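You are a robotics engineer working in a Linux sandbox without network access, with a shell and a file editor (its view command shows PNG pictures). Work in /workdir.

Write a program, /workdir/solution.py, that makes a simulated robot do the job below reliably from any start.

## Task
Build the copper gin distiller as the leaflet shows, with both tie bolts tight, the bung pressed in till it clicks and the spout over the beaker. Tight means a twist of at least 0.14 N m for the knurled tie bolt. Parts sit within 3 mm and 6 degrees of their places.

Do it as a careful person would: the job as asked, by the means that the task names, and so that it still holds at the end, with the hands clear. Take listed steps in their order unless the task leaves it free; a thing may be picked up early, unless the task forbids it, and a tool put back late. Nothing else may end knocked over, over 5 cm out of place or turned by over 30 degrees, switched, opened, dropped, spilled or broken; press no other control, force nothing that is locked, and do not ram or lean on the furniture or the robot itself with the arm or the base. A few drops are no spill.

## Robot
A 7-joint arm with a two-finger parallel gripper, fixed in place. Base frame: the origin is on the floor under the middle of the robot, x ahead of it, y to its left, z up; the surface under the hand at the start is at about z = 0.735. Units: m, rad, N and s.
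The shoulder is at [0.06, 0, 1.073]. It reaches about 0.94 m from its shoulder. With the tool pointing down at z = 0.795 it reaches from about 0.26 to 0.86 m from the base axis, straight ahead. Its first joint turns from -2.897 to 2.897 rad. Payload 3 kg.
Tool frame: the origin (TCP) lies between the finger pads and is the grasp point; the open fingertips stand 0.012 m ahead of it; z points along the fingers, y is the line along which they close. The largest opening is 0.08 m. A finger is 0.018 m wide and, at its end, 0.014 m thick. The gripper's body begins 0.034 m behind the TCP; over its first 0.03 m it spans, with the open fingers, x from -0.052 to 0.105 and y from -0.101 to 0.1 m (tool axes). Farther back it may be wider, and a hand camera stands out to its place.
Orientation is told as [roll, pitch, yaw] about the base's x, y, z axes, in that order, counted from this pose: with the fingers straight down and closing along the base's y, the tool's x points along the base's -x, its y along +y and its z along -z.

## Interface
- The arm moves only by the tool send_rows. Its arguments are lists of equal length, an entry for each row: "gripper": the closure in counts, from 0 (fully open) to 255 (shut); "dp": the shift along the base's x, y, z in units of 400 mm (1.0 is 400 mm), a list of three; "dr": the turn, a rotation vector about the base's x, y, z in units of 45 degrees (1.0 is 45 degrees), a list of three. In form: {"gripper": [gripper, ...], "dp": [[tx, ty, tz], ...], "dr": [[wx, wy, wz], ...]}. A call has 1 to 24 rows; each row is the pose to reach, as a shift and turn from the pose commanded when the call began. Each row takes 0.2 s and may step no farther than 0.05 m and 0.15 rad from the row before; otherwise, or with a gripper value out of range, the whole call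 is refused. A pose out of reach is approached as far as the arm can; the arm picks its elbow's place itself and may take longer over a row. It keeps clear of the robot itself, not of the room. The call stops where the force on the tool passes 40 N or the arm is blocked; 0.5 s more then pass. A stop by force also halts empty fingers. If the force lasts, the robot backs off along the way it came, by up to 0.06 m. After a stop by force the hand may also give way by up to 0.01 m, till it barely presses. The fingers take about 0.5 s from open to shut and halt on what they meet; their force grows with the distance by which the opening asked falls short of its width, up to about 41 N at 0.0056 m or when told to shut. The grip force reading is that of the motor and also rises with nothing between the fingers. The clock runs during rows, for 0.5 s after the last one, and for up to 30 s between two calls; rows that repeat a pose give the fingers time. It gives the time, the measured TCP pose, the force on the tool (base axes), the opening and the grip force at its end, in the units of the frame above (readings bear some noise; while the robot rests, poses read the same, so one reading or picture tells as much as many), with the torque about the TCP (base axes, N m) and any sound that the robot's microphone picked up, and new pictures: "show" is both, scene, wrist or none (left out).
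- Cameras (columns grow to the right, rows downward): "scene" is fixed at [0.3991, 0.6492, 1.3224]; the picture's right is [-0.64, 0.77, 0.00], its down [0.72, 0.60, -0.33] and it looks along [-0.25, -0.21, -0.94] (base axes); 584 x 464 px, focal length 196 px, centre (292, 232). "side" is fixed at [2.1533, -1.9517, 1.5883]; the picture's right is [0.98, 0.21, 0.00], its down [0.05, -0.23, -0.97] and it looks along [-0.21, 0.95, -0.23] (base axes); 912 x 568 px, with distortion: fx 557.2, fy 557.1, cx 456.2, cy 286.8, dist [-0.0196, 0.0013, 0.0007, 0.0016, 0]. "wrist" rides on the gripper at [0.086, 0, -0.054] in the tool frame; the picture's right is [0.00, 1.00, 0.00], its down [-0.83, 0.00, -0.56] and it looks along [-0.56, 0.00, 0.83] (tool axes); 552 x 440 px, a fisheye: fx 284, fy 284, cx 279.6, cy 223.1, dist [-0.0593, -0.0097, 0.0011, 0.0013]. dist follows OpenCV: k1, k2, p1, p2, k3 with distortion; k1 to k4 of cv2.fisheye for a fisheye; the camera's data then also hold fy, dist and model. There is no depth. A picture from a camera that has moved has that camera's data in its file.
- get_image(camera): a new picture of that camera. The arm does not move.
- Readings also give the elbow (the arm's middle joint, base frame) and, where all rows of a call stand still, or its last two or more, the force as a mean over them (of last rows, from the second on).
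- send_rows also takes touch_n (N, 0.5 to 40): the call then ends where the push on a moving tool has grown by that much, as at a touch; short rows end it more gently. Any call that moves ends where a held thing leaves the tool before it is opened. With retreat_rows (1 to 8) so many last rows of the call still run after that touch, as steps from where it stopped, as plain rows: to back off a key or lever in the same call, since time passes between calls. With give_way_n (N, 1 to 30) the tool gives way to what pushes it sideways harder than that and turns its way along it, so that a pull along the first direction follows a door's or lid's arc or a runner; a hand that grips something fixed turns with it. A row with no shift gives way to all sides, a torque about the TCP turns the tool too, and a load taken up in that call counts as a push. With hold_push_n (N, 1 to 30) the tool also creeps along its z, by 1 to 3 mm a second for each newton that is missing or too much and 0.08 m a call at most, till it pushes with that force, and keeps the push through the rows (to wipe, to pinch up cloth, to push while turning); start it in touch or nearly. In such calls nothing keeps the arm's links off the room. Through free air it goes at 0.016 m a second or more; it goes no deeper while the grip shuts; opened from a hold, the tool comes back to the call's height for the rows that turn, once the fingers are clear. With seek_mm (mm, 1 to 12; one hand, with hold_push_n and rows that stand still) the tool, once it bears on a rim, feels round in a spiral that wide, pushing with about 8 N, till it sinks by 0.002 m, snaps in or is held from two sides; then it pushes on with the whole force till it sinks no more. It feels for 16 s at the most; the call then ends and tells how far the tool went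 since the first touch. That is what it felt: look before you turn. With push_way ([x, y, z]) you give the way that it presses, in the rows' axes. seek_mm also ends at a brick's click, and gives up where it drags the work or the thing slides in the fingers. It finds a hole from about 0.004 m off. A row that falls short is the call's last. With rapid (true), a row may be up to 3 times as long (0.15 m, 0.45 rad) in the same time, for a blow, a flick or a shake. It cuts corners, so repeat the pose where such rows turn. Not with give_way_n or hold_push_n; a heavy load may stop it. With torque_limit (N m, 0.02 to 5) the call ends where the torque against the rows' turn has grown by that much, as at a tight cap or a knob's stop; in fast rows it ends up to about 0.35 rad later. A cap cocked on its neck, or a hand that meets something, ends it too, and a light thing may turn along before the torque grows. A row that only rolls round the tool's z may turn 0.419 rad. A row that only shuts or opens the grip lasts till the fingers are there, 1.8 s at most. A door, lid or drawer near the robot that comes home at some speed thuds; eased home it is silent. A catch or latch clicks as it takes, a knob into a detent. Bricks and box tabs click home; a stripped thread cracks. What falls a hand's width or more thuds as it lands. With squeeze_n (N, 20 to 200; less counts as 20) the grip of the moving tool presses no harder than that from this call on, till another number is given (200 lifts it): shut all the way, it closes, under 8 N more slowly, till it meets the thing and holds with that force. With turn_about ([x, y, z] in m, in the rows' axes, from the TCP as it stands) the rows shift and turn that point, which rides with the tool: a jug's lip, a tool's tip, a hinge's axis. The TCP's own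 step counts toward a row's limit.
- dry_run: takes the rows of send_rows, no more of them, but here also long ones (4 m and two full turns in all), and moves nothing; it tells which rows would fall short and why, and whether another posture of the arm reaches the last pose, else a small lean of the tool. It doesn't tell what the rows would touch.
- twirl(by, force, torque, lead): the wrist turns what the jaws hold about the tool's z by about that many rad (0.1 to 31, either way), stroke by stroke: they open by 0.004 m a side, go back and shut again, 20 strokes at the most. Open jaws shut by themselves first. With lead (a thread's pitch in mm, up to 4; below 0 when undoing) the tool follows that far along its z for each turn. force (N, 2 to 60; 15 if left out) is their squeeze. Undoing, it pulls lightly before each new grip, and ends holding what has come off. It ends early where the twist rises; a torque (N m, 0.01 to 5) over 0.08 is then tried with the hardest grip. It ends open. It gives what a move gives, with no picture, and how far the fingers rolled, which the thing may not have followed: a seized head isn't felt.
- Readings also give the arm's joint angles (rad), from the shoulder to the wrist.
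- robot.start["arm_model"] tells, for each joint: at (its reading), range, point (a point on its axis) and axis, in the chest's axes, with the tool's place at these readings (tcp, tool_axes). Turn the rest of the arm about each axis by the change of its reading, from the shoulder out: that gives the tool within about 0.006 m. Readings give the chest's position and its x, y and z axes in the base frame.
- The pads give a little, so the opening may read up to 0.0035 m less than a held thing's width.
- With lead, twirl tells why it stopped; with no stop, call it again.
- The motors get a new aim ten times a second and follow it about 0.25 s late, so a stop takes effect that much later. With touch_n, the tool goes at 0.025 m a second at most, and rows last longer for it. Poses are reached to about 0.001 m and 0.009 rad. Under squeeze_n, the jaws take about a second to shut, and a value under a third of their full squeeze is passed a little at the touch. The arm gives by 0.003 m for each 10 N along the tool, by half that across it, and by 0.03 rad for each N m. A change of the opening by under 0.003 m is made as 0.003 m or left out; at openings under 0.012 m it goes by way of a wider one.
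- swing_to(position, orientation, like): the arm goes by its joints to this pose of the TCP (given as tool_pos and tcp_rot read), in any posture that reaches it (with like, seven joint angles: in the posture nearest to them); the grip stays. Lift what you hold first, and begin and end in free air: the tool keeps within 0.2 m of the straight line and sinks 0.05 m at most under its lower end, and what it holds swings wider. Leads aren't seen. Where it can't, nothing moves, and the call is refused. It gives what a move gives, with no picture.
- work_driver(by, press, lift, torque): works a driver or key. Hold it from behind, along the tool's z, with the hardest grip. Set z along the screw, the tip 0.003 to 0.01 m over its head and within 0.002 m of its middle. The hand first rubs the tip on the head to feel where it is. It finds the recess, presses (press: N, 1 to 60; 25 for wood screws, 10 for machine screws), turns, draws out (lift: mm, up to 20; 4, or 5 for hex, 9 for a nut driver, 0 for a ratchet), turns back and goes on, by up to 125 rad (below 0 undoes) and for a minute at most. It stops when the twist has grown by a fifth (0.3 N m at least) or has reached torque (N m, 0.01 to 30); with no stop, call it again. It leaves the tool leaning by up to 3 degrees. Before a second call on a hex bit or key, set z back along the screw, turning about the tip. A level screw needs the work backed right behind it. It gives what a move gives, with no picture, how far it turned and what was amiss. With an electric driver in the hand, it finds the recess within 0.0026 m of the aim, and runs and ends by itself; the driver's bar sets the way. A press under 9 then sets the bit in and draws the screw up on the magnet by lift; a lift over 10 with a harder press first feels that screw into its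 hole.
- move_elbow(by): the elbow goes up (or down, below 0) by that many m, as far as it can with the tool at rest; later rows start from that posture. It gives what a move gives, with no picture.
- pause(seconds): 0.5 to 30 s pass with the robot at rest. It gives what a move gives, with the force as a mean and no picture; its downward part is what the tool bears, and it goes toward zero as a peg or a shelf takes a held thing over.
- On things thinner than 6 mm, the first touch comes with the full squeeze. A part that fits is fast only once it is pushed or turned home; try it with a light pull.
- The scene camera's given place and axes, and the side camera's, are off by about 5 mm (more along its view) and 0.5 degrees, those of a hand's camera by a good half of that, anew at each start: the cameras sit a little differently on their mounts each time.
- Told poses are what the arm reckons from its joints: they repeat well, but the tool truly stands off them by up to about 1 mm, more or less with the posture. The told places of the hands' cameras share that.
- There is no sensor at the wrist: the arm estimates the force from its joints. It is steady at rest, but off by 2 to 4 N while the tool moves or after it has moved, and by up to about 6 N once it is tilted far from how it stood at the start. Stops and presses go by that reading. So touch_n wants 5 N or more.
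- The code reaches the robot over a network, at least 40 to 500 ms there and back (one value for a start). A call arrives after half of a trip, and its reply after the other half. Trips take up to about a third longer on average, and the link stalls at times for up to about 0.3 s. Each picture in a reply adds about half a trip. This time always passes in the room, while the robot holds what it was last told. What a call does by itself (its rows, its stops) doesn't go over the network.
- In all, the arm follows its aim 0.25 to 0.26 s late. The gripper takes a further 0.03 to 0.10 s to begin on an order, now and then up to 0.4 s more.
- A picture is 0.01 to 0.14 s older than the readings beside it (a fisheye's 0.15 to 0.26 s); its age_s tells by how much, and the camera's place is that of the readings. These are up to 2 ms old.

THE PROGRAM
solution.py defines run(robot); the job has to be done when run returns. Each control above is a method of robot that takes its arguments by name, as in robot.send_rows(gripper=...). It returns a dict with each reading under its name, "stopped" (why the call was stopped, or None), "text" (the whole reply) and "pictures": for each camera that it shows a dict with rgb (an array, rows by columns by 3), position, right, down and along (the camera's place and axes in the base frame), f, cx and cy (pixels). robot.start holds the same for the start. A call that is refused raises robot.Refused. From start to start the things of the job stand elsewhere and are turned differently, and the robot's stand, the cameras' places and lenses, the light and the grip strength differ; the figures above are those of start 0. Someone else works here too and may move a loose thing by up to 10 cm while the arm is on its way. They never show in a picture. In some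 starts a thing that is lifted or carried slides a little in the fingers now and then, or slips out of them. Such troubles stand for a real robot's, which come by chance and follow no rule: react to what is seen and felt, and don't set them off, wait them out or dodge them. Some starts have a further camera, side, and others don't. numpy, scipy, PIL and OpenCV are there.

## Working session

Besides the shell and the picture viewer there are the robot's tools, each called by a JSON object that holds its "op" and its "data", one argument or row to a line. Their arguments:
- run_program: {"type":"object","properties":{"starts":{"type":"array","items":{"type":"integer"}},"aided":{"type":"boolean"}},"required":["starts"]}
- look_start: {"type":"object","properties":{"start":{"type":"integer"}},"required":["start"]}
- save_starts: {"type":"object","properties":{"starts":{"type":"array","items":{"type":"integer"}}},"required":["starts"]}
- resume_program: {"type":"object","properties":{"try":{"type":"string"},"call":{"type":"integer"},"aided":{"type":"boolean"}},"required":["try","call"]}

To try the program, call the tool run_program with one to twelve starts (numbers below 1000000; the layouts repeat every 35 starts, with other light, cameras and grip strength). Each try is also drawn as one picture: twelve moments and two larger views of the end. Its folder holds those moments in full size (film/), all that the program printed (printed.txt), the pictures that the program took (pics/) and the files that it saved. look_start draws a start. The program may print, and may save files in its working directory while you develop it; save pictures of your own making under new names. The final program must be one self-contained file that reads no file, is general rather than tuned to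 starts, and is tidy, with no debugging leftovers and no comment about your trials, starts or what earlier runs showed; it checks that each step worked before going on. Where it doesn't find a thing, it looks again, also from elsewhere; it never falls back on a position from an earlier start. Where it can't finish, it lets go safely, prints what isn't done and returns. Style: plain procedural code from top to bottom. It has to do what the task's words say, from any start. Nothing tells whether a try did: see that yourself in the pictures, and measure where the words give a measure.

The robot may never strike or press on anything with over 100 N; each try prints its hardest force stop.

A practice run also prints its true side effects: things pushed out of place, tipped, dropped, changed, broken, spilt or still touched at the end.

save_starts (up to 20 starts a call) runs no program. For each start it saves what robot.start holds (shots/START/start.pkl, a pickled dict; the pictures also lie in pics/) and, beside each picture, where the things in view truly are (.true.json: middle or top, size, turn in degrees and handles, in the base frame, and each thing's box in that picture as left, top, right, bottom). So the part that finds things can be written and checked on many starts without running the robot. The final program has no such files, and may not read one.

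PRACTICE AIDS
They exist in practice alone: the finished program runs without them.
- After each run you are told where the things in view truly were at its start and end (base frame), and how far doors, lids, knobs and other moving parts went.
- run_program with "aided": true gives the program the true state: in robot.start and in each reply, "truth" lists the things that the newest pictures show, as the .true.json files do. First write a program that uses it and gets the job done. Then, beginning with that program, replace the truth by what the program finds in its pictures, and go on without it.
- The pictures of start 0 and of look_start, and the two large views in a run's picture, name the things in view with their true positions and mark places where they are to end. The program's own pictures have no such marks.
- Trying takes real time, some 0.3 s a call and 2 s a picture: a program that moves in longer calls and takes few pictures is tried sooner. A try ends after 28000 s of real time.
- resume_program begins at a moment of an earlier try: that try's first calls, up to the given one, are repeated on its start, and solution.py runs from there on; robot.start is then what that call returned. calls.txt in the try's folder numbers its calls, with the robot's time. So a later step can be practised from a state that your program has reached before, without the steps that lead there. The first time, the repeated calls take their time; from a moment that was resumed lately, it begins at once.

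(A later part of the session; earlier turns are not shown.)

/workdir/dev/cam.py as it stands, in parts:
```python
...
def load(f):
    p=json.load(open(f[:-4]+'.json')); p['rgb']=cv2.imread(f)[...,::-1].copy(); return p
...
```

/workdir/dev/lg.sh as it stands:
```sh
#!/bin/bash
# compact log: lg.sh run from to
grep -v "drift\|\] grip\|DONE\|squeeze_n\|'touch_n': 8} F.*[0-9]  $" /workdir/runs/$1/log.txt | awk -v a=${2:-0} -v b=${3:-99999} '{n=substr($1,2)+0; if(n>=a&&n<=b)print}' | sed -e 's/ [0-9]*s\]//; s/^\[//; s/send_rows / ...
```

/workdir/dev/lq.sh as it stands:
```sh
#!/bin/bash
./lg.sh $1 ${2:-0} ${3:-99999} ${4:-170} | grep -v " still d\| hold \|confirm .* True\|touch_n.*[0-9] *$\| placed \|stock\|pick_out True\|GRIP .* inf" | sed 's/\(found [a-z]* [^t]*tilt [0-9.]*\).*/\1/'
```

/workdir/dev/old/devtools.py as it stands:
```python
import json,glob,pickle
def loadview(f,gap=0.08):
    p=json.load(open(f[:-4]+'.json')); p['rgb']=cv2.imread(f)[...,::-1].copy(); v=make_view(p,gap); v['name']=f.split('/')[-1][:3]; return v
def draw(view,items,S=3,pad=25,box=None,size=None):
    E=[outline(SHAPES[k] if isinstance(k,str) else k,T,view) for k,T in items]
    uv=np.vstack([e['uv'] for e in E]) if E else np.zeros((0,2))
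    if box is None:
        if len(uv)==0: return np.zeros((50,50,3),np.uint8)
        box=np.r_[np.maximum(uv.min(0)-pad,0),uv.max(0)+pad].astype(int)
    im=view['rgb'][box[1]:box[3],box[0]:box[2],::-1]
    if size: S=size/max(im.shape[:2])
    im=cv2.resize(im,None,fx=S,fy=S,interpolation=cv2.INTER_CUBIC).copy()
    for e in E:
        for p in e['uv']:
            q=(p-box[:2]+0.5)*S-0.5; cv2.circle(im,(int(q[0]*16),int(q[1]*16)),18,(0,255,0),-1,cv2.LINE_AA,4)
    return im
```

```bash
cd /workdir/dev; ./lg.sh 021_start1 455 563 | grep -v "still d" | cut -c1-170 | head -70; echo; ./lq.sh 021_start1 812 | grep -v "short\|touch_n" | head -30
```

```text
458 confirm bolt True 0.62 d [0.1,0.0,-0.3] [460.3,49.4,-1.3] tilt 1.3
460 {'touch_n': 8} F [-1.2,0.9,0.4] gap 0.0333 
461 confirm bolt True 0.61 d [0.0,0.0,-0.2] [460.2,49.3,-1.4] tilt 1.3
462 {'touch_n': 8} F [-1.5,1.3,0.9] gap 0.0333 
467 TEST DROP bolt
469 LOST bolt [-40.0,-184.2,109.3] tilt 51.6
486 found bolt 0.3468 [13.0,-184.8,0.7] tilt 86.5 0.2941 [15.8,-184.5,4.7] tilt 88.9
498 inspect bolt 0.4404 [11.5,-185.8,2.6] tilt 86.8 0.046 [178.7,-217.9,8.8] tilt 89.8
498 pick_out True 13s
498 GRIP bolt 5.2 lean 80 w22 0.6s
503 confirm bolt True 0.51 d [1.1,-0.1,-2.3] [12.6,-184.5,-0.9] tilt 86.0
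505 {'touch_n': 8} F [0.8,-0.4,0.5] gap 0.033 
506 confirm bolt True 0.6 d [0.2,-0.5,0.6] [13.1,-184.6,-0.5] tilt 85.8
507 {'touch_n': 8} F [0.7,0.0,-0.8] gap 0.033 
515 hold bolt 0.68 d [-0.6,0.0,0.1] rot [0.0,0.0,-0.0]
516 {'touch_n': 8} F [-1.5,-1.3,0.4] gap 0.0214 
517 hold bolt 0.68 d [-0.1,0.0,0.0] rot [0.0,-0.0,-0.0]
518 {'touch_n': 8} F [-2.1,-1.9,0.2] gap 0.0214 
519 {'touch_n': 6} F [-1.3,-1.7,2.3] gap 0.0214 
519 bolt short 0.1406 False
520 hold bolt 0.64 d [0.5,0.0,-0.1] rot [-0.0,-0.0,-0.0]
521 {'touch_n': 8} F [-1.8,-2.3,-0.4] gap 0.0214 
522 hold bolt 0.62 d [0.3,0.0,-0.0] rot [-0.0,-0.0,0.0]
523 {'touch_n': 8} F [-2.9,-2.4,0.6] gap 0.0214 stopped in row 8
524 hold bolt 0.62 d [-0.2,0.0,0.0] rot [0.0,-0.0,0.0]
525 {'touch_n': 8} F [-3.8,-2.3,2.1] gap 0.0214 stopped in row 2
526 {'touch_n': 6} F [-2.2,-3.1,1.5] gap 0.0214 stopped in row 3
526 bolt short 0.0409 True
527 {} F [-1.7,-0.6,0.4] gap 0.0214 [-7.6,-49.8,277.3] tilt 0.0 stopped in row 7: the force on the tool passed its limit at 46 N (the readings are fro
528 hold bolt 0.61 d [-0.2,0.2,-0.1] rot [0.0,-0.0,-0.0]
529 {'touch_n': 8} F [-2.8,-0.6,-0.5] gap 0.0214 
530 {'touch_n': 6} F [-1.0,-0.5,1.0] gap 0.0214 stopped in row 7
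530 bolt short 0.0095 True
533 bolt placed 0.0 [-0.6,-46.4,85.5] tilt 0.3 free 0.1945 [1.1,-41.5,87.6] tilt 3.5 0.0007 0.0082
533 NOT SEATED
549 found bolt 0.1782 [131.8,-8.7,11.3] tilt 6.4 0.1477 [-3.6,-50.3,77.3] tilt 7.0
563 inspect bolt 0.1213 [118.2,-4.1,12.9] tilt 13.3 0.0989 [160.8,0.4,177.2] tilt 167.1

825 knob 0.5403 [-0.3,-47.2,84.7] tilt 0.4
839 found bolt
839 pick_out False 11s
867 found bolt 0.16 [-309.7,-239.0,6.2] tilt 88.1
881 inspect bolt 0.3608 [-312.6,-239.9,2.2] tilt 87.1 0.0503 [-341.7,-75.3,17.7] tilt 93.3
911 NOT SEATED
926 found bolt
926 pick_out False 12s
954 found bolt
954 pick_out False 78s
967 found bolt 0.1433 [5.7,46.0,76.6] tilt 2.1
981 inspect bolt 0.1741 [2.0,47.0,76.5] tilt 2.2 0.1149 [4.9,52.0,245.1] tilt 177.0
981 pick_out False 12s
1007 found bolt
1007 pick_out False 76s
1007 FAILED bolt
1008 END cpu 712.442211692
```

```bash
cd /workdir/dev; ./lq.sh 021_start10 805 | grep -v "touch_n" | head -50; echo; ./lq.sh 021_start9 70 | head -30
```

```text
812 TEST DROP bolt
814 LOST bolt [94.6,-212.3,68.7] tilt 51.9
830 found bolt 0.3259 [81.4,-229.5,1.7] tilt 87.0
843 inspect bolt 0.3841 [78.5,-229.1,1.2] tilt 86.3 0.0409 [175.8,-88.5,1.7] tilt 84.0
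843 PINCH bolt 8.5 w6 0.7s [0.0,6.0,88.3] 1
859 swing_to {} F [-0.8,1.7,1.9] gap 0.0 {'heard': 'thud'} the held thing left the tool
861 set down bolt True [-297.8,-77.3,4.0] tilt 81.1
877 found bolt 0.3113 [-290.7,-35.7,-0.3] tilt 85.1
889 inspect bolt 0.4389 [-291.8,-34.4,1.9] tilt 86.6 0.0439 [-290.6,-204.4,8.3] tilt 89.8
909 bolt short 0.1395 False
916 bolt short 0.0097 True
919 NOT SEATED
934 found bolt 0.4838 [0.8,-45.2,76.8] tilt 0.9
948 inspect bolt 0.4337 [0.1,-45.2,76.8] tilt 0.8 0.0846 [-5.7,-40.2,243.4] tilt 177.0
948 NOT SEATED
970 bolt short 0.1398 False
977 bolt short 0.007 True
980 NOT SEATED
993 found bolt 0.5034 [-1.8,-45.8,77.9] tilt 1.1
1007 inspect bolt 0.4268 [-0.8,-45.0,77.6] tilt 1.1 0.1014 [-10.4,-40.1,245.5] tilt 174.8
1007 NOT SEATED
1028 bolt short 0.1399 False
1035 bolt short 0.0026 False
1039 bolt short 0.002 False
1043 bolt short 0.0021 False
1047 bolt short 0.0017 False
1051 bolt short 0.0033 False
1055 bolt short 0.0024 False
1059 bolt short 0.0099 True
1062 NOT SEATED
1075 found bolt 0.2019 [-4.8,-43.7,77.0] tilt 0.2
1089 inspect bolt 0.1993 [-2.3,-43.5,76.4] tilt 0.6 0.0775 [-14.9,-40.1,244.6] tilt 174.4
1103 inspect bolt 0.1045 [120.8,17.4,12.0] tilt 12.3 0.167 [150.0,21.0,177.4] tilt 168.6
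1103 pick_out False 16s
1127 found bolt 0.2033 [-0.3,-42.3,77.1] tilt 1.6
1139 inspect bolt 0.1895 [-2.3,-43.0,76.3] tilt 0.4 0.0772 [-7.1,-40.9,244.4] tilt 178.1
1139 pick_out False 78s
1159 bolt short 0.1763 True
1163 bolt short 0.1671 True
1167 bolt short 0.1636 True
1171 bolt short 0.1403 False
1178 bolt short 0.0275 True
1182 bolt short 0.026 True
1186 bolt short 0.0232 True
1190 bolt short 0.0223 True
1194 bolt short 0.0214 True
1198 bolt short 0.0186 True
1202 bolt short 0.0023 False
1206 bolt short 0.0022 False
1210 bolt short 0.0032 False

77 TEST DROP beaker
79 LOST beaker [328.6,-112.0,114.9] tilt 51.0
94 found beaker 0.3825 [126.2,-51.2,16.9] tilt 13.6
109 inspect beaker 0.2894 [128.1,-50.9,19.2] tilt 21.9 0.2619 [139.4,-50.6,70.2] tilt 160.7
123 inspect beaker 0.2108 [326.4,-190.2,20.5] tilt 86.9 0.102 [322.6,-149.9,21.8] tilt 91.4
137 inspect beaker 0.2332 [114.4,-139.8,20.6] tilt 84.9 0.1494 [112.1,-83.5,32.7] tilt 103.4
137 pick_out False 14s
161 found beaker 0.3653 [125.0,-51.1,14.5] tilt 4.9
173 inspect beaker 0.3447 [122.7,-52.2,17.4] tilt 15.7 0.2661 [107.2,-49.9,70.2] tilt 166.0
173 NOT SEATED
178 confirm beaker False 0.3 d [0.0,0.0,0.0] [122.7,-52.2,17.4] tilt 15.7
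178 TAKE FAILED
191 found beaker 0.3591 [4.0,-0.6,83.3] tilt 16.6
204 inspect beaker 0.2729 [3.2,-2.2,84.2] tilt 20.8 0.2623 [-16.1,-7.8,135.9] tilt 159.1
216 inspect beaker 0.3325 [122.6,-52.3,16.9] tilt 15.6 0.3226 [102.6,-57.4,70.8] tilt 159.4
216 NOT SEATED
224 confirm beaker False 0.28 d [0.0,0.0,0.0] [123.8,-52.0,16.6] tilt 14.9
225 TAKE FAILED
238 found beaker 0.3338 [1.6,-15.5,136.2] tilt 161.4
251 inspect beaker 0.2374 [-14.9,-10.6,136.3] tilt 161.0 0.2852 [3.1,-2.4,84.6] tilt 20.3
263 inspect beaker 0.3239 [122.7,-52.0,17.0] tilt 14.8 0.2908 [127.6,-75.8,71.5] tilt 158.5
263 NOT SEATED
263 PINCH beaker 3.2 w42 3.6s [-4.2,-1.4,54.4] 20
269 confirm beaker False 0.26 d [0.0,0.0,0.0] [122.7,-52.0,17.0] tilt 14.8
269 TAKE FAILED
283 found beaker 0.3569 [3.9,-0.4,83.4] tilt 17.4
296 inspect beaker 0.2671 [2.9,-2.6,84.3] tilt 21.1 0.2669 [-16.0,-7.8,135.7] tilt 158.0
308 inspect beaker 0.2877 [124.4,-54.9,20.1] tilt 22.4 0.2779 [125.3,-76.2,71.0] tilt 158.4
322 inspect beaker 0.206 [-24.2,-141.3,20.0] tilt 73.8 0.1604 [-25.6,-91.4,42.4] tilt 115.6
322 pick_out False 14s
```

```bash
cd /workdir/dev; ./lg.sh 021_start10 800 1062 | grep -v "still d\| hold \|touch_n" | cut -c1-150 | head -50; for r in ../runs/018_* ../runs/019_* ../runs/020_* ../runs/021_*; do echo $r $(grep -h "confirm bolt\|bolt placed\|REPORT knob" $r/log.txt | awk '/confirm bolt/{c=$0; sub(/.*\] \[/,"",c); sub(/,.*/,"",c)} /bolt placed/{p=1} /REPORT knob/{if(p){k=$0; sub(/.*knob [0-9.]* /,"",k); sub(/ tilt.*/,"",k); printf "%s->%s; ", c, k; p=0}}'); done | grep ">"
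```

```text
804 confirm bolt True 0.62 d [0.1,0.1,-0.2] [460.6,50.9,-1.6] tilt 1.2
807 confirm bolt True 0.6 d [0.0,0.0,-0.1] [460.6,50.9,-1.7] tilt 1.2
812 TEST DROP bolt
814 LOST bolt [94.6,-212.3,68.7] tilt 51.9
830 found bolt 0.3259 [81.4,-229.5,1.7] tilt 87.0 0.1572 [15.4,-74.2,29.3] tilt 96.5 0.1444 [172.8,59.2,17.6] tilt 91.4
843 inspect bolt 0.3841 [78.5,-229.1,1.2] tilt 86.3 0.0409 [175.8,-88.5,1.7] tilt 84.0
843 pick_out True 13s
843 GRIP bolt inf lean 170 w22 0.4s
843 PINCH bolt 8.5 w6 0.7s [0.0,6.0,88.3] 1
847 confirm bolt True 0.56 d [-0.2,-0.3,-0.4] [79.4,-229.7,0.5] tilt 86.1
850 confirm bolt True 0.59 d [0.1,-0.3,-1.6] [79.7,-229.5,-2.7] tilt 85.0
859 swing_to {} F [-0.8,1.7,1.9] gap 0.0 {'heard': 'thud'} the held thing left the tool
861 set down bolt True [-297.8,-77.3,4.0] tilt 81.1
877 found bolt 0.3113 [-290.7,-35.7,-0.3] tilt 85.1 0.2595 [-285.3,-35.1,7.4] tilt 89.1
889 inspect bolt 0.4389 [-291.8,-34.4,1.9] tilt 86.6 0.0439 [-290.6,-204.4,8.3] tilt 89.8
889 pick_out True 12s
894 confirm bolt True 0.47 d [-0.2,0.1,-0.1] [-291.9,-34.6,2.4] tilt 87.0
897 confirm bolt True 0.56 d [-0.3,0.3,-0.6] [-292.3,-34.9,1.1] tilt 86.5
909 bolt short 0.1395 False
916 bolt short 0.0097 True
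919 bolt placed 0.3979 [-0.4,-46.1,85.5] tilt 1.0 free 0.5773 [5.4,-39.6,84.4] tilt 2.8 0.0004 0.0084
919 NOT SEATED
934 found bolt 0.4838 [0.8,-45.2,76.8] tilt 0.9 0.4821 [0.0,-45.4,76.9] tilt 0.9 0.3907 [4.2,-44.0,76.8] tilt 1.6 0.2565 [10.5,-41.6,76.9] tilt 3.7
948 inspect bolt 0.4337 [0.1,-45.2,76.8] tilt 0.8 0.0846 [-5.7,-40.2,243.4] tilt 177.0
948 pick_out True 14s
948 bolt placed 0.2033 [0.2,-45.2,85.5] tilt 1.0 free 0.4961 [2.2,-51.0,77.5] tilt 2.9 0.0009 0.0097
948 NOT SEATED
954 confirm bolt True 0.57 d [0.0,-0.1,0.1] [0.3,-45.2,76.9] tilt 0.8
957 confirm bolt True 0.45 d [-0.1,-0.0,0.1] [0.2,-45.2,77.0] tilt 0.8
970 bolt short 0.1398 False
977 bolt short 0.007 True
980 bolt placed 0.147 [-0.3,-45.5,85.5] tilt 1.3 free 0.4607 [-0.1,-43.9,80.8] tilt 1.4 0.0006 0.0056
980 NOT SEATED
993 found bolt 0.5034 [-1.8,-45.8,77.9] tilt 1.1 0.4566 [-4.5,-46.7,77.7] tilt 1.2 0.4212 [-5.7,-46.9,77.1] tilt 1.5 0.3966 [6.0,-43.1,77.6] tilt 3.5
1007 inspect bolt 0.4268 [-0.8,-45.0,77.6] tilt 1.1 0.1014 [-10.4,-40.1,245.5] tilt 174.8
1007 pick_out True 15s
1007 bolt placed 0.2034 [-0.5,-45.2,85.5] tilt 1.3 free 0.4217 [-1.0,-45.3,80.4] tilt 1.0 0.001 0.0053
1007 NOT SEATED
1013 confirm bolt True 0.57 d [0.1,-0.4,0.1] [-0.1,-44.9,77.8] tilt 1.3
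1016 confirm bolt True 0.46 d [0.0,-0.1,0.3] [-0.0,-44.8,78.0] tilt 1.3
1028 bolt short 0.1399 False
1035 bolt short 0.0026 False
1039 bolt short 0.002 False
1043 bolt short 0.0021 False
1047 bolt short 0.0017 False
1051 bolt short 0.0033 False
1055 bolt short 0.0024 False
1059 bolt short 0.0099 True
1062 bolt placed 0.1825 [-1.0,-43.2,85.5] tilt 1.7 free 0.5126 [-0.6,-36.2,85.2] tilt 2.9 0.003 0.0099
1062 NOT SEATED
../runs/018_start5 399.2->[-0.7, 46.0, 85.5];
../runs/018_start7 400.1->[-1.5, 44.7, 79.2];
../runs/019_start0 460.0->[-0.3, -46.9, 85.1]; 400.2->[0.1, 45.5, 85.2];
../runs/019_start6 398.9->[-0.5, -45.4, 85.3]; 459.3->[-1.5, 47.5, 85.0];
../runs/019_start7 460.0->[0.6, -46.5, 85.3];
../runs/020_start11 460.2->[0.1, -46.5, 85.2]; 400.7->[0.1, 46.3, 85.3];
../runs/020_start3 460.6->[1.1, -47.1, 85.3]; 400.8->[-0.5, 45.9, 85.2];
../runs/021_start1 25.3->[-0.3, -47.2, 84.7];
../runs/021_start2 460.9->[-0.3, -47.0, 85.2]; 400.7->[-0.3, 46.0, 85.3];
../runs/021_start4 460.5->[0.2, -46.6, 85.4]; 400.5->[0.7, 46.0, 85.5];
```

```bash
cd /workdir/dev; ./lq.sh 021_start2 583 | grep -v "touch_n" | head -24; echo; ./lg.sh 021_start4 705 | grep -v "still d" | head -60
```

```text
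585 TEST DROP condenser
587 LOST condenser [443.5,-114.6,102.6] tilt 51.4
602 found condenser
602 pick_out False 78s
630 found condenser
630 pick_out False 583s
643 found condenser
643 pick_out False 60s
672 found condenser
672 pick_out False 609s
672 FAILED condenser
673 END cpu 1535.119765625

705 confirm pipe True 0.75 d [0.1,0.2,0.0] [305.6,-125.0,-0.3] tilt 0.8
710 TEST DROP pipe
712 LOST pipe [317.9,-147.1,145.7] tilt 52.1
727 found pipe 0.4383 [364.7,-33.3,6.4] tilt 89.7 0.4281 [364.6,-33.4,7.0] tilt 89.9 0.3193 [371.3,-35.8,8.8] tilt 89.1 0.1882 [378.1,-27.1,8.9] tilt 
740 inspect pipe 0.5974 [364.7,-33.3,6.3] tilt 89.4 0.1151 [348.2,-80.6,5.2] tilt 87.1
740 pick_out True 19s
740 GRIP pipe 8.0 lean 80 w12 2.3s
745 confirm pipe True 0.78 d [0.1,-0.1,-0.0] [364.7,-33.2,6.6] tilt 90.0
747 {'touch_n': 8} F [-0.5,0.6,-1.6] gap 0.0229 
748 confirm pipe True 0.64 d [0.0,0.1,-0.2] [364.6,-33.2,6.1] tilt 89.4
755 hold pipe 0.54 d [3.0,-0.2,1.2] rot [1.6,1.6,-0.4]
756 {'touch_n': 8} F [1.3,-1.0,-1.0] gap 0.0113 
757 hold pipe 0.54 d [0.1,-0.0,0.3] rot [0.3,0.1,-0.1]
758 {'touch_n': 8} F [1.8,-0.9,-0.2] gap 0.0113 
759 {'touch_n': 6} F [2.6,-1.7,3.1] gap 0.0113 stopped in row 12
759 pipe short 0.0012 True
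762 pipe placed 0.0188 [61.8,-0.5,250.7] tilt 0.0 free 0.1106 [58.0,-3.5,253.5] tilt 2.0 0.0004 0.0109
762 NOT SEATED
775 found pipe 0.1747 [1.1,5.7,88.0] tilt 94.2 0.1737 [0.1,2.5,84.9] tilt 91.6 0.155 [-23.3,-37.6,79.5] tilt 4.1
788 inspect pipe 0.142 [1.7,3.4,90.8] tilt 97.0 0.1257 [56.6,5.2,90.1] tilt 94.4
803 inspect pipe 0.1002 [-21.2,-33.1,98.2] tilt 24.0 0.0883 [-7.7,-24.4,147.2] tilt 160.5
803 pick_out False 24s
835 found pipe 0.1954 [0.7,2.8,84.3] tilt 92.2
849 inspect pipe 0.177 [3.2,7.4,83.9] tilt 91.0 0.0901 [55.1,-5.4,84.3] tilt 86.8
849 pick_out False 160s
862 found pipe 0.167 [0.6,3.1,86.2] tilt 93.3 0.1614 [-15.8,-64.3,32.7] tilt 13.5 0.1526 [1.3,7.1,90.9] tilt 97.1
875 inspect pipe 0.1751 [4.7,8.0,79.8] tilt 86.5 0.0992 [52.8,-1.5,88.4] tilt 93.5
889 inspect pipe 0.0747 [-22.6,-70.0,43.5] tilt 25.2 0.074 [5.5,-38.1,82.1] tilt 140.8
889 pick_out False 23s
920 found pipe 0.1614 [0.9,0.1,85.6] tilt 92.3
932 inspect pipe 0.1511 [3.4,-2.6,82.0] tilt 85.8 0.088 [53.1,-2.8,95.1] tilt 102.5
932 pick_out False 164s
932 FAILED pipe
933 END cpu 740.529055534
```

```bash
cd /workdir/dev; ./lq.sh 021_start21 0 | grep -v "short" | head -40; cat devtools.py mkres.py res.py
```

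```text
0 start 21
75 inspect cap 0.4725 [-428.1,37.2,-5.7] tilt 7.3 0.5519 [-427.6,36.7,6.0] tilt 176.9
154 {'touch_n': 20} F [-0.7,-1.5,0.8] gap 0.0 {'heard': 'snap'} [-39.6,26.9,116.7] tilt 0.0 stopped in row 2: the force on the tool passed its limit at 43 N (the readings
154 bung -0.0008 snap
300 {} F [-0.1,-1.4,0.8] gap 0.0 stopped in row 4: the held thing left the tool
302 TAKE FAILED
314 found plate 0.5586 [-84.2,-235.7,0.5] tilt 0.3
327 inspect plate 0.6507 [-84.3,-235.8,0.4] tilt 0.5 0.3668 [-84.7,-238.0,23.3] tilt 167.1
349 PINCH cap 10.4 w22 0.6s [1.8,-0.5,-4.3] 15
365 set down cap True [-300.6,-151.9,43.7] tilt 91.8
379 found cap 0.4664 [-294.2,-179.5,15.8] tilt 175.5
392 inspect cap 0.6106 [-294.3,-179.5,15.8] tilt 178.5 0.448 [-293.9,-180.1,1.3] tilt 6.0
392 PINCH cap 9.9 w22 1.5s [0.4,0.4,-0.5] 15
411 set down cap True [-300.9,-152.4,44.9] tilt 93.6
425 found cap 0.3256 [-303.3,-153.9,2.0] tilt 4.5
438 inspect cap 0.4134 [-303.3,-153.8,2.0] tilt 5.4 0.2508 [-304.7,-155.3,16.9] tilt 164.4
465 NOT SEATED
478 found cap
478 pick_out False 8s
503 found cap
503 pick_out False 41s
515 found cap
515 pick_out False 8s
541 found cap 0.1437 [116.7,0.7,24.9] tilt 101.0
554 inspect cap 0.2717 [119.1,-1.5,22.1] tilt 65.3 0.2821 [103.4,-3.6,22.3] tilt 77.2
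554 PINCH cap inf w4 0.2s [-8.0,-3.7,10.4] 58
554 PINCH basket 1.5 w44 3.2s [2.6,1.7,23.7] 1
554 PINCH cap inf w4 0.2s [-8.0,-3.7,10.4] 58
554 make room basket
564 {} F [0.4,-1.3,-0.3] gap 0.0 stopped in row 4: the held thing left the tool
566 TAKE FAILED
579 found basket 0.6408 [228.4,-51.5,27.1] tilt 178.8
592 inspect basket 0.5727 [228.7,-51.9,27.1] tilt 178.3 0.5841 [228.6,-51.9,0.4] tilt 0.6
592 PINCH cap inf w4 0.2s [-8.0,-3.7,10.4] 58
592 PINCH basket 1.2 w44 3.4s [2.4,0.5,23.5] 20
592 PINCH cap inf w4 0.3s [-8.0,-3.7,10.4] 58
592 make room basket
610 set down basket True [-300.8,-160.3,1.2] tilt 0.1
624 found basket 0.6397 [-300.5,-160.2,28.1] tilt 177.8
639 inspect basket 0.5183 [-300.1,-160.2,26.6] tilt 178.2 0.5625 [-301.4,-160.1,-0.0] tilt 0.8
import json,glob,pickle,time
from mont import mont
np.set_printoptions(suppress=True,linewidth=170)
def loadview(f,gap=0.08):
    p=json.load(open(f[:-4]+'.json')); p['rgb']=cv2.imread(f)[...,::-1].copy(); v=make_view(p,gap); v['name']=f.split('/')[-1][:3]; v['raw']=p['rgb']; return v
def draw(view,items,S=3,pad=25,box=None,size=None):
    E=[]
    for k,T in items:
        X=carry(T,outline(SHAPES[k],carry(inverse(T),camera(view)[:3,3]))[:,:3]); E.append(project(view,X[in_sight(view,X)]))
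    uv=np.vstack(E) if E else np.zeros((0,2))
    if box is None:
        if len(uv)==0: return np.zeros((50,50,3),np.uint8)
        box=np.r_[np.maximum(uv.min(0)-pad,0),uv.max(0)+pad].astype(int)
    box=np.array(box)
    im=view['raw'][box[1]:box[3],box[0]:box[2],::-1]
    if size: S=size/max(im.shape[:2])
    im=cv2.resize(im,None,fx=S,fy=S,interpolation=cv2.INTER_CUBIC).copy()
    for p in uv:
        q=(p-box[:2]+0.5)*S-0.5; cv2.circle(im,(int(q[0]*16),int(q[1]*16)),14 if S>1.5 else 6,(0,255,0),-1,cv2.LINE_AA,4)
    return im
class Run:
    def __init__(s,name):
        s.dir=f'../runs/{name}'; d=pickle.load(open(s.dir+'/rec.pkl','rb')); s.rec=d['rec']; s.truth=d['truth']
        s.files=sorted(glob.glob(s.dir+'/pics/*_wrist.png'),key=lambda f:int(f.split('/')[-1].split('_')[0]))[1:]
        s.calls=[int(l.split()[0]) for l in open(s.dir+'/calls.txt') if 'get_image' in l]
        s.calls=s.calls[len(s.calls)-len(s.files):]
    def view(s,call,gap=0.08): 
        v=loadview(s.files[s.calls.index(call)],gap); v['call']=call; return v
    def load(s,r):
        if 'arm' in r: STATE.update(r['state']); ARM.update(r['arm'])
        else: STATE.update(lens=r['lens'],balance=r['balance'],mat=r['mat'],tool=r['tool'],gap=r['gap'])
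        THINGS[:]=[dict(t) for t in r['things']]
        if 'state' not in r: return s.view(r['call'],r['gap'])
    def at(s,call): return s.load([r for r in s.rec if r['call']==call and 'state' not in r][-1])
"""mkres.py RUN CALL [extra files]: build solution.py that resumes with the state saved at that call"""
import sys,pickle,base64,zlib,subprocess
import numpy as np
rec=pickle.load(open(f'../runs/{sys.argv[1]}/rec.pkl','rb'))['rec']
r=[r for r in rec if r['tag']=='state' and r['call']==int(sys.argv[2])][-1]
things=[{**t,'views':[]} for t in r['things']]
things=[t for t in things if not t.get('placed')]+sorted([t for t in things if t.get('placed')],key=lambda t:t['T'][2,3])
exec(sys.argv[3] if len(sys.argv)>3 and not sys.argv[3].endswith('.py') else '')
blob=base64.b64encode(zlib.compress(pickle.dumps((things,r['state'],r['arm'])))).decode()
open('res.py','w').write(f'''import base64 as _b,zlib as _z
_t,_s,_a=_pk.loads(_z.decompress(_b.b64decode("{blob}")))
THINGS[:]=_t; STATE.update(_s); ARM.update(_a); _N[0]={sys.argv[2]}; _g=STATE['grip']
def learn_arm(start): pass
_n=note
def note(r):
    if 'tcp_rot' in r: return _n(r)
    return r
''')
subprocess.run(['python','build.py','dbg.py','res.py']+[a for a in sys.argv[3:] if a.endswith('.py')])
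import base64 as _b,zlib as _z
_t,_s,_a=_pk.loads(_z.decompress(_b.b64decode("eJytmXkg1Nv7xwdjq6suFSVbpdImbbiFo0iLNq4SJQbDDGMGY6uuLJOtJpLhGylyKdIVSZs41LUkSQtZM6ExTGYIJYrfZ5rR7eoac/vdzx+M53mcz/u8zvN55jnnE4iOTZ6P+nLZ0DT8aRpUtCue6Eijou0xZCyNKmJBo8oTvd3cD2vaOpA8sZpu3gQvPMbTE3OYRv3J1hPrQCKSvTy9HbxoMTSq+JdIGlWS6MgLiaGZokJoRiL2tDCaOU3DVMQUbYoOpeGkqOKOXofdsdx/EnXSpUWE8/xiVBE92q5du7aPIteXH6YoL5p9hFGg+4mwUconJaBScevT6CgHoPjX0OeQdkOrVqDOs0PLCF7cmJ9cE6nvc7vq699jVx93cGScBBeKzoKKju/8f796AA2RQRX3wWN9yTQbmjdCCidKlSRgMU4ErBcNh8ZJ4qZw54r76e8zlf37/HCz/nF2PaH3dPxePAL6ZVpBknp/ze4VfvR9mRUTGPDs8B0/bswvFztyOonY/J36T/zZtfweIaUdI9zscHP+mheORHDEepIFzGsBorpeK6SY4rAZfHS9eOrbNRneju6/Y9EKBnl22MCPG/P/eo5FIl/+fk2G+Kr317yfkVH+r1WL2eOJkyhu5MxI8q9xBccjZ7zp+0bxOkpHZGQiA1B4dtjEjxvzR4Yrzn6/n/WdokG+4sbY4jz2sR9QTPKbRHHHJg/dADFz4CodnD/yjWK1+c/VBvOZAM+zw05+3JifmZZYqSf6BI7X8PH/p1gaed4dsUQy1nMS3UlZMx8ROCw4G1pc9dNpAScG+45Io80h+3WiYx2zEZwPV48i6rTA8wfcF25F4priXgzEMn3Boup4s1PxVdBMYzjRmXUI3NxNzz8u6ws+yXmLNCK6g+duRaU/FPZ5JXNrFm0LeNWa8vy+19lvJoJ2xyPlR/AcqJKS+6YsUoV1D9Z9qTnOJbOZaXhxA10Rv3aPzCZQy7PDGH4c4W70jp1q/fqsnKyNn0uzYWMY+3rCvH79ZJpNpCVevHCMfXx5wR8zS4Rkb7oFtC86ESqdUv+Negl7LMZV4BrMRPRfSwvmXJJlg6RC600H39R8zYV3yie9ta/SQTLPDnL5cWN+iWVDdbc8CiasmeZDv2IK9JhC62+9HrGs1KyYiuaWFZog4ropZx+9utEFRh9bZasGVkIrzCGvF6p0QO8iDnwMugBn6kdvXIqthhU/B9olsNnQAFcXrG/sDFHDtrIB79YBE9OhFwHaLaB/28vFSrpF8Kxq/tLB31mQWaMTgUnKEC5rJNwJGAesIy38G+BTvXBYTzeSG9ZrUuqlGe59EjdZwEBkzdNyFP0rdevdWfef/PYabODZwWN+3Jj/PkntNon5dELqrSYeFe+2dgmfNSMK89RrenGHBAEn5lNORK1kw0HKFHQywwV4SorHjOjXALU+svwyuZPwYROK3JPuBFrFw9O4BZPp+gE+TLODqHexl9tGZsD+ObNs5AxqoOpARNgZmz1Qs72TE4eMlyzaBY5kpQonFvstabS9N9F5EsRpESXRDcFMeLk5qw93pv3rXfb8z0Qmdl0b+INnh5n8uDF/olpH+0EBiLFHt79rtBQecccGSukyyzLBiLdIsmQlVzNAVHWmljaWAUUKmY9FXpaAIl1vyQNPPKBSBZkgfZcBiXtyLOTDGHDuo3hm4mZDiDJc0qqPVwSNxNf5j2sLwVq9+LUoTiEs2KBAbQnjwCKGdbbVqYQfQCyOJLiXoOLHZVweLW1JHGmB6EunX7K/SdOkoCPFl2xagQTPDp/x48b8NtZLFMPvTdxwtc7Cj2T7C8/41ZyERWinfMGMo0vYJkHT6NDYuWvNrCwWjHuhdPy0znaIukc+//KxMmzySQrm2uWZ4n1IHFBBX69Nu6YFUXY55I5Dy4Dy69GfNWyNgXXlZsVq/01gx5MHm7iVPVlEtSUk79wPpTGJIKgv5CIeyMtKs0Pqr5zoi9tpSP1NS757fcOQETCd5TgVV0sHxcFaI2dl2TA9P7VmBxLndkr9pHIBCaDubIw/W1QFThucrrRTJoDyBzlPnBRtYbras1ccBLEvLWu45ITwiGvW+P2yYsG6SeozV/FDhVu/tdtUw3Uy57DxHDY802OTZmWlB1AWM+t+NTkISqSPXQ1B7KAoRqPVphocGuz+szfbA6BkHVb2ZRvBX/+wfGQZ6QFn2D5oP+FvAhanzDZ4i3D+KWK7a/q5kh+uz7hYwaThDUJB5hFluF8tr/wTcj/74zk1RikHgYyq3lFY1wbIiabzhxFyzdrEAYtjSrB+z+jd3iQMWC9Sm++TWQWMLc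gfI5IwsFvJwMjo94Pg8uLo3g9IfKVobdC+aOFJP5sXFl4f7YNLFCS2SnV9R1wLBTrIHG9Z2sKBv2yerSDy4CYIXE4JsdoTAd8cP4mPRSYxZZaKcv/24+DhrBNNMsGHACpQefFvVRLAS2pX7yDOCQLVj6qhxTehA3nugRPIOFfXSoXeTxUOMu73vxUMZwKGLGg3wJVNfFxp7EDhQCfrP/sz9Uu/3sZi+dxExYOtAM+zQx9+3JifML1e3efSxAVjbWrgkpjyf1GUCWqWQzr4SQqGm4U0vX8zHM5cVs5tnxt8X6VnZJjCQLu3XS3F5uBjvijlS2sX/vDSQN9mcOgmeprLsBpAGc4Myj4qDcuMfJaTmGrQNqgr0+GKKfjl1Uo9bnygRTta7lLcDxQMMQeM+ySEJ9oDv8/tXbrgwMR74Le7TslJl05MuCnuZrAxU3jCLeLlbhGJZoIJ96bGPclJYUDXUCuJQxcY0OqD4dQ7gT4AdTA9179hJdh45E42GbGjt9i2l6cwQIAa9sLtIHkki92V5BsGDNLWNrgmLHWH0+rZ9kf3kGC/WbclnVuSbS6gPO5H/3vCuFDBdC0tH4hGaJfCY6GFj3Mpf9FVsVnQG27ZCsJ5dmjNjxvzZ9kFa729OTFdfYue1R9Ofb93nIhue3/7zr6wAsF0r4fMd5ydz4DU5qie4RAGcLysunXkuCNEaSXqdZF0wMgH6xLRUAbwO5e9WjGfAW7Jawao7DOBqLXoOw9Qy8HDFpyO1/a9IN9/29NqnD0stJPlDHLz12/KSWnjH/jCw90QTHffBHQvdw1rtu9vBRF8ugfH0dUMd/qVUj4x3TrXHRf+rBWebsdeo0BUQ7VguhH7bfCiqxxA82zj2C6ESsLtwsDRdBJEDSav2qq9H/RtlrH8iNjR023L3Zc4QN2EoUp8wS5E9EmWSf3rwgTZloYAj10AfeF6Je0PEtiSs82Fw81dWuPFx0t+oDrgHgime5nf6KaPa4h15ZKlzyG5e43fEF8d1xCLfn47nXBjYrqEa9mxzoPC06VjCtlgu4tgun3oNLeQqx6gM0vyTemXJsvhGSXED2nWdn+KvbEC5ra98eM2BbULAkXFr3pAufD0GWv2zkZEm6iHyjIN7HTr3lyOkgVyFUts6SF+4NH6G7gG7jhL1uXXe5757ytDBb/FFR/XCo8oZDy4i7TCUhO0wm+zO4JX35+YLjZMU6f93FvhK0OFJmOk1FIw3dSpes/uOPtCc4uY6OYbHFiqXL+IvqUYBHqerdGpd4dax+ZebEZodTz2ORUw4gM490RsXVzMIYpet2LUYgVI9JaP22WmA/Yq9PuKbS2Gn6+teTiCjEPvrLdvGzn/31eGsdzNGJe7Wbfnk2WtW0EWP3evjMvdInP0xicCvtWmpw1TCt4IT5dhrymiYBkimO7K85Yq3EHdP6j65J19Au3ZummRAbWwiDQcrLMyGCj2fh66+roartmwcxm9mQ3j9e5xdkatgoYqA0QFZz2gt8Op+dj1GihOqVWClbfA9JWbTdQHuqFdkMK8xtb//feV4Tz/jOfKuDMeILbYxciudezsB6bw48b83venihjkfE/3HZ8u6mx/6kbxbuF7hpbOvM3nswXTzUybmzM1lwXsgmo/lInTQfz0KXFx2p4ApR6nVaC6G4ow7xQ+Q+xHm6fjlHNZsL7Y2d69QhqiAkWiIzcqgIuXdpdZW5CAynb9z5Q4e6DALjFiIblOb3h/589ffqAyUCUdcBg3+0nPfMj8nted19t+vVHmu7xpc/e1grGe13tcb2xMZzeoNE6cw6N0duiSK8JT7ujJG2y7XSqY8u4bfckLi1iwrH1pCqmpBZpE0vPFA0IBalrZ4OKzhpC0TPPm4uYWaGyp3BlQxAIco5jbOx7vR3qLFQ+M3i4ECxNc1bAfgmAMQ2rhz2VHITW4Ti4AoWzoTcs9npX0A5Ql7DFkV4GvUQS1v3IEbd+n5hO3v6KxMjplbRNDLhjWaNJlCQ+51cdloQhrVPAmLri75lIvtRrma7P9qa/YMED2nMKzpxkgEH86elCKCKem6h/Q7GTDvS5q4seo1WCN1D6nbld/iDrdpjyXpQ5i5mhuN5E8DG/Q5/SYt2dARUtKiM0AB9pdORC/8lHyD2zi0DgsxnESxLb9Uc/OSdiB1MU5n4a/QTxf2WSIhOwwcnl2uJMfN+bP2nZYg1j0PWIOH/H86x6oddVs4RH/dibPlOMtGPHeIv9SyehqQPtjqAZe64KZzHMyjVotQHG1/7ZFfvFweVlWbOYpNmx5n6PiKPEcxviqPs+zt4KoRXEMy1gl8Py07nRa3n2gs7XoqllxMzyxYMjAuJcF7aLws/IKL/0rxNgvr04JWCJZ4Pn2JlKXKffcoN6/f4eNkTOsyj1uHF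wHIL7AcnHJJSsgcfV1/J9bnEFGZIZnGxKn7vJ+QLzbA5gxPoa5lhqBTSqWO9slAfK1QSwlsz1gwdo1mUiBA909metfnsAId34iaY8hYIgO2H9QKhbCe2O5drI3lj91XMYBZY1AoDIrkjcq2otEIgg8PCLY+NsRXnOAoi3mo+yRYEjZppk9bSgP+NATZdMK2kAoo3GGeXgQTDhUkHyauxfpuPBzZKAvZJHzZg0/qgLrnq/IWfQ5D+g5qGGPOnuBmLSLjkmvOTDVXX/Ky997hJu8mDOyzd4Ckuat8F0VVUIV8fgHyZIhXwTrRt0f0DgY9QyQcdHdv4ES0P/5hV/nomJw8ItjFFCKKi5uvpkLC5MUVzars8HiVVJXlazFi3g8nD3x7jTTJKqYGwapbMu5TyFVlPvxH++HZIfuL0+zNlXsZoIXtyo7r5+tgwv6ylV/0rsFYzKCzbadRxu+las5IHYgDS4ScXGpt2aDl3LvNj5xYvBPxQh4N7zXP6WfpKkoL/3c6zedpsgxJIr4vw1D4m8GYNOGIf83GO9/k6s3nV11FzxJvhgQbCplON6flX/4ihGxFXagipX0R6QMxfzn7z6jKVN0TWrk1pnzKEOuMBesCAol6Jmo6Vl7l1u2188tVGtYpQikOpfXu9kbQq2lGTOqjetAV+XJuawNiqBZRuMNt5ZErnoeV5i+Bn6QsD27Y1Y10DoURFhhbwiu73XcF5uxBprZ56dyx3v/v+aYsBAh00LCnYQnTkBPjCc0/bZKCMvsdtbXAbtlCrXil/aCiew8AQkwPMT6+b22G9BWsmqOWcMAMD5J6BjOuAiwc1r3K9y6CF8s4356D5aFyddXfXgObEaMhrpZ5WAGd3Vr+ia0DzS+DCKb1IExEKdX+a6Yp/qO/zhi/LCCpzOeRHUTr1Zf2ZNCIE9hQPmIVZc/r/7rLaU+NtVpKvYp5Piv9l8fWg0/WCmaxSG9Cb1gdiJntA0qMsmOTf1MYEIRIzjiLgJ1Scx+z9dtoG6H+abMQjo40hZgu/RKK4x7NmycktgOo0czNmw6wgTogFHNOTqKQKRTO3Unsu7O7RsHlyDrKA9468idjncYTfP/ADTk5lI=")))
THINGS[:]=_t; STATE.update(_s); ARM.update(_a); _N[0]=440; _g=STATE['grip']
def learn_arm(start): pass
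_n=note
def note(r):
    if 'tcp_rot' in r: return _n(r)
    return r
```

```bash
cd /workdir/dev; ./lg.sh 021_start21 438 466 | cut -c1-170; cat > tr.py <<'EOF'
"""tr.py RUN name [from to]: changes of a thing's true pose in the mat frame"""
import sys,pickle,numpy as np
d=pickle.load(open(f'../runs/{sys.argv[1]}/rec.pkl','rb')); M=[r for r in d['rec'] if r['tag']=='state'][0]['state']['mat']; I=np.linalg.inv(M)
a,b=(int(sys.argv[3]),int(sys.argv[4])) if len(sys.argv)>3 else (0,1e9); last={}
for n,tr in sorted(d['truth'].items()):
    items=tr if isinstance(tr,list) else [x for v in tr.values() for x in v]
    for t in items:
        if sys.argv[2] in t['name'] and a<=n<=b:
            p=np.round((I[:3,:3]@np.array(t.get('middle',t.get('top')))+I[:3,3])*1000); s=np.r_[p,np.round(np.array(t['size'])*1000),np.ravel(t.get('turn',0))]
            if t['name'] not in last or np.abs(s-last[t['name']]).max()>1.5: print(n,t['name'],s.round(0).astype(int).tolist(),{k:v for k,v in t.items() if k not in('name','middle','size','turn','box','boxes','top')}); last[t['name']]=s
EOF
python - <<'EOF'
import pickle
d=pickle.load(open('/workdir/runs/021_start4/rec.pkl','rb')); k=sorted(d['truth'])[200]; print(str(d['truth'][k])[:700])
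EOF
```

```text
438 inspect cap 0.4134 [-303.3,-153.8,2.0] tilt 5.4 0.2508 [-304.7,-155.3,16.9] tilt 164.4
438 pick_out True 9s
444 confirm cap True 0.51 d [-0.3,-0.6,3.1] [-302.0,-155.4,3.8] tilt 8.7
446 {'touch_n': 8} F [0.0,-1.4,-1.1] gap 0.0333 
447 confirm cap True 0.36 d [-1.4,0.9,0.0] [-302.4,-158.3,4.2] tilt 18.9
448 {'touch_n': 8} F [-0.8,0.8,1.7] gap 0.0333 
454 hold cap 0.31 d [-0.2,0.3,5.7] rot [0.1,0.2,0.1]
454 still d [0.1,0.2,0.3] plate [0.9,1.2,150.8] tilt 0.0
455 {'touch_n': 8} F [1.1,-0.3,0.2] gap 0.0227 
456 hold cap 0.3 d [0.0,-0.0,0.1] rot [0.0,0.0,-0.0]
456 still d [-0.1,0.1,-0.1] plate [1.0,1.1,150.8] tilt 0.0
457 {'touch_n': 8} F [1.4,-0.7,0.1] gap 0.0227 
458 {'touch_n': 6} F [0.7,-0.7,1.0] gap 0.0224 stopped in row 6
458 cap short 0.0084 True
460 hold cap 0.44 d [-4.6,0.0,3.3] rot [-0.0,-13.8,-0.3]
460 still d [0.1,-0.3,0.2] plate [1.0,1.1,150.7] tilt 0.0
461 {'touch_n': 8} F [1.3,0.3,0.9] gap 0.0224 
462 {'touch_n': 6} F [0.5,0.5,1.6] gap 0.0207 stopped in row 10
462 cap short 0.0024 True
465 cap placed 0.0685 [0.9,0.9,163.7] tilt 0.0 free 0.2921 [1.4,-2.9,165.0] tilt 3.7 0.0003 0.0045
465 NOT SEATED
[{'name': 'bubble plate', 'centre': [0.539, 0.333, 0.76], 'size': [0.058, 0.058, 0.024], 'yaw': 22.0, 'tilt': 12, 'foot_top_z': [0.74, 0.779]}, {'name': 'bubble cap', 'centre': [0.344, 0.377, 0.752], 'size': [0.022, 0.022, 0.016], 'yaw': 160.0, 'tilt': 0, 'foot_top_z': [0.744, 0.759]}, {'name': 'sight glass', 'centre': [0.458, 0.587, 0.756], 'size': [0.055, 0.055, 0.028], 'yaw': -33.0, 'tilt': 17, 'foot_top_z': [0.732, 0.781]}, {'name': 'bubble plate', 'centre': [0.418, 0.335, 0.763], 'size': [0.058, 0.058, 0.024], 'yaw': -90.0, 'tilt': 0, 'foot_top_z': [0.751, 0.774]}, {'name': 'bubble cap', 'centre': [0.449, 0.415, 0.752], 'size': [0.022, 0.022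, 0.016], 'yaw': -111.0, 'tilt': 0, 'foot_top_
```

```bash
cd /workdir/dev; cat > tr.py <<'EOF'
"""tr.py RUN name [from to]: new true poses of things in the mat frame (centre mm, yaw, tilt)"""
import sys,pickle,numpy as np
d=pickle.load(open(f'../runs/{sys.argv[1]}/rec.pkl','rb')); M=[r for r in d['rec'] if 'mat' in r.get('state',r)][0]; M=M.get('state',M)['mat']; I=np.linalg.inv(M)
a,b=(int(sys.argv[3]),int(sys.argv[4])) if len(sys.argv)>3 else (0,1e9); seen=[]
for n,tr in sorted(d['truth'].items()):
    for t in tr:
        if any(w in t['name'] for w in sys.argv[2].split(',')) and a<=n<=b and 'centre' in t:
            s=np.r_[(I[:3,:3]@np.array(t['centre'])+I[:3,3])*1000,t.get('yaw',0)-np.degrees(np.arctan2(M[1,0],M[0,0])),t.get('tilt',0)]
            if all(np.abs(s-o).max()>1.5 for o in seen): print(n,t['name'],s.round(0).astype(int).tolist()); seen.append(s)
EOF
python tr.py 021_start21 cap 340 480; python tr.py 021_start4 pipe,cond,head 705 800;  python tr.py 021_start1 head 440 1000; python tr.py 021_start10 head 790 1300 | head -20; python tr.py 021_start9 beaker; python tr.py 021_start2 cond
```

```text
340 bubble cap [0, 1, 105, 71, 0]
340 bubble cap [-427, 37, -1, 266, 180]
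340 bubble cap [0, 1, 138, 305, 0]
359 bubble cap [-428, 36, 23, 266, 180]
361 bubble cap [-428, 36, 83, 266, 179]
362 bubble cap [-359, -58, 52, 224, 137]
363 bubble cap [-300, -160, 143, 179, 93]
364 bubble cap [-300, -159, 82, 179, 92]
365 bubble cap [-300, -159, 43, 179, 93]
366 bubble cap [-293, -179, 8, 220, 180]
405 bubble cap [-292, -180, 32, 221, 180]
407 bubble cap [-292, -179, 123, 221, 180]
408 bubble cap [-299, -170, 102, 145, 132]
409 bubble cap [-300, -161, 114, 1, 92]
410 bubble cap [-300, -159, 85, 2, 93]
411 bubble cap [-301, -160, 44, 1, 92]
412 bubble cap [-302, -156, 11, 0, 89]
450 bubble cap [-302, -156, 35, 0, 89]
451 bubble cap [-302, -155, 66, 0, 89]
452 bubble cap [0, 1, 236, -32, 108]
453 bubble cap [2, 1, 206, -32, 108]
455 bubble cap [0, 3, 193, -32, 108]
457 bubble cap [0, 1, 189, -32, 108]
458 bubble cap [1, 2, 186, -31, 107]
461 bubble cap [2, 4, 195, -25, 120]
462 bubble cap [3, 6, 185, -14, 122]
463 bubble cap [-17, -120, 28, -20, 92]
464 bubble cap [-61, -595, -736, 222, 180]
705 distiller head [-1, 0, 242, 0, 0]
705 condenser [124, -11, 177, -4, 0]
705 swan neck pipe [305, -125, 30, 0, 0]
707 swan neck pipe [305, -125, 55, 0, 0]
708 swan neck pipe [305, -125, 85, 0, 0]
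709 swan neck pipe [323, -124, 164, -5, 51]
711 swan neck pipe [354, -62, 7, -19, 90]
749 swan neck pipe [354, -66, 7, -15, 90]
750 swan neck pipe [354, -66, 32, -15, 90]
751 swan neck pipe [354, -67, 242, -15, 90]
752 swan neck pipe [173, 8, 296, -10, 44]
753 swan neck pipe [63, 1, 353, 0, 4]
754 swan neck pipe [63, 1, 323, 0, 4]
756 swan neck pipe [63, 2, 302, -1, 4]
758 swan neck pipe [63, 2, 299, -1, 4]
759 swan neck pipe [63, 1, 287, -1, 7]
760 swan neck pipe [62, 0, 279, 0, 0]
761 distiller head [1, 0, 242, 0, 0]
761 swan neck pipe [69, -11, 288, 17, 108]
763 distiller head [-37, 0, 251, 0, 9]
763 condenser [90, -12, 205, -5, 12]
763 swan neck pipe [18, -24, 308, 16, 152]
764 condenser [124, -12, 177, -8, 0]
764 swan neck pipe [5, -31, 175, -23, 85]
440 distiller head [344, -43, 46, -100, 0]
441 distiller head [343, -44, 137, -100, 0]
442 distiller head [161, 15, 224, -45, 0]
443 distiller head [-2, 1, 300, 0, 0]
445 distiller head [0, 1, 270, 0, 0]
447 distiller head [0, 1, 251, 0, 0]
449 distiller head [-1, 2, 247, 0, 0]
450 distiller head [-1, 1, 241, 0, 0]
519 distiller head [-1, -9, 251, 1, 26]
521 distiller head [0, -20, 255, -1, 51]
523 distiller head [1, -18, 255, 0, 49]
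527 distiller head [2, 1, 244, 6, 7]
531 distiller head [2, 0, 244, 8, 7]
636 distiller head [3, 1, 244, 10, 8]
640 distiller head [2, 3, 244, 11, 8]
656 distiller head [2, 4, 244, 13, 9]
671 distiller head [4, 6, 244, 15, 10]
690 distiller head [4, 6, 244, 17, 10]
800 distiller head [5, 6, 244, 28, 12]
901 distiller head [4, 6, 244, 31, 10]
908 distiller head [4, 5, 244, 30, 8]
909 distiller head [4, 2, 244, 26, 8]
790 distiller head [-2, 2, 271, -1, 0]
791 distiller head [0, 2, 251, 0, 0]
793 distiller head [0, 2, 248, 0, 1]
794 distiller head [0, 3, 241, 0, 0]
911 distiller head [-1, 3, 241, -2, 0]
1047 distiller head [-1, 3, 241, -4, 0]
1162 distiller head [-2, -2, 241, -6, 0]
1166 distiller head [-3, -10, 246, -5, 13]
1170 distiller head [-2, -43, 237, -2, 24]
1171 distiller head [-2, -53, 231, -1, 33]
1173 distiller head [3, -50, 232, 0, 32]
1175 distiller head [10, -58, 225, -3, 40]
1178 distiller head [10, -60, 225, -3, 40]
1179 distiller head [10, -60, 223, -3, 41]
1181 distiller head [10, -62, 222, -3, 42]
1183 distiller head [11, -66, 219, -3, 44]
1187 distiller head [12, -67, 217, -2, 44]
1189 distiller head [14, -69, 217, -1, 45]
1191 distiller head [15, -72, 220, -2, 37]
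1193 distiller head [16, -72, 219, -1, 39]
1 receiving beaker [171, -173, 27, 101, 0]
74 receiving beaker [171, -173, 53, 101, 0]
75 receiving beaker [171, -174, 112, 101, 0]
76 receiving beaker [308, -118, 134, 105, 52]
78 receiving beaker [362, -57, 20, 159, 91]
1 condenser [459, -128, 87, 193, 0]
582 condenser [459, -127, 112, 193, 0]
583 condenser [459, -128, 142, 193, 0]
584 condenser [350, -111, 135, 197, 33]
585 condenser [351, -113, 135, 197, 33]
586 condenser [377, -282, 7, 172, 79]
587 condenser [269, -82, -683, 164, 90]
```

```bash
cd /workdir/runs; for r in 016* 017* 018* 019* 020* 021*; do [ -f $r/log.txt ] && echo "$r picks $(grep -c "squeeze_n" $r/log.txt) left: $(grep "left the tool" $r/log.txt | sed 's/ .*//; s/\[//' | tr '\n' ' ')"; done | grep -v "picks 0"; cat 021_start9/printed.txt | head; head -c 600 021_start9/calls.txt
```

```text
018_start0 picks 11 left: 283 
018_start1 picks 1 left: 
018_start2 picks 1 left: 
018_start5 picks 19 left: 
018_start6 picks 5 left: 
018_start7 picks 19 left: 
019_start0 picks 21 left: 423 582 
019_start6 picks 21 left: 74 453 
019_start7 picks 18 left: 480 519 
020_start1 picks 2 left: 
020_start10 picks 18 left: 437 555 
020_start11 picks 23 left: 
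020_start2 picks 10 left: 
020_start21 picks 21 left: 
020_start3 picks 22 left: 
021_start1 picks 21 left: 
021_start10 picks 31 left: 386 507 634 720 859 1336 
021_start2 picks 20 left: 
021_start21 picks 16 left: 300 564 
021_start4 picks 23 left: 
021_start9 picks 1 left: 
Not done: beaker, thermometer, bung, plate, cap, glass, plate, cap, glass, plate, cap, glass, chamber, basket, head, bolt, bolt, condenser, pipe.
1 0.8 s send_rows
2 3.2 s swing_to
3 3.4 s get_image
4 6.0 s swing_to
5 6.1 s get_image
6 8.7 s swing_to
7 8.9 s get_image
8 18.3 s send_rows
9 21.3 s send_rows
10 24.3 s send_rows
11 25.6 s send_rows
12 25.7 s get_image
13 29.4 s send_rows
14 31.0 s send_rows
15 31.1 s get_image
16 32.7 s send_rows
17 34.9 s send_rows
18 37.0 s send_rows
19 38.2 s send_rows
20 38.3 s get_image
21 41.2 s send_rows
22 42.8 s send_rows
23 43.0 s get_image
24 44.4 s send_rows
25 46.7 s send_rows
26 48.7 s send_rows
27 50.3 s send_rows
28 50.5 s get_image
29 54.7 s send_rows
30 55.9 s send_rows
31 56.0 s get_image
```

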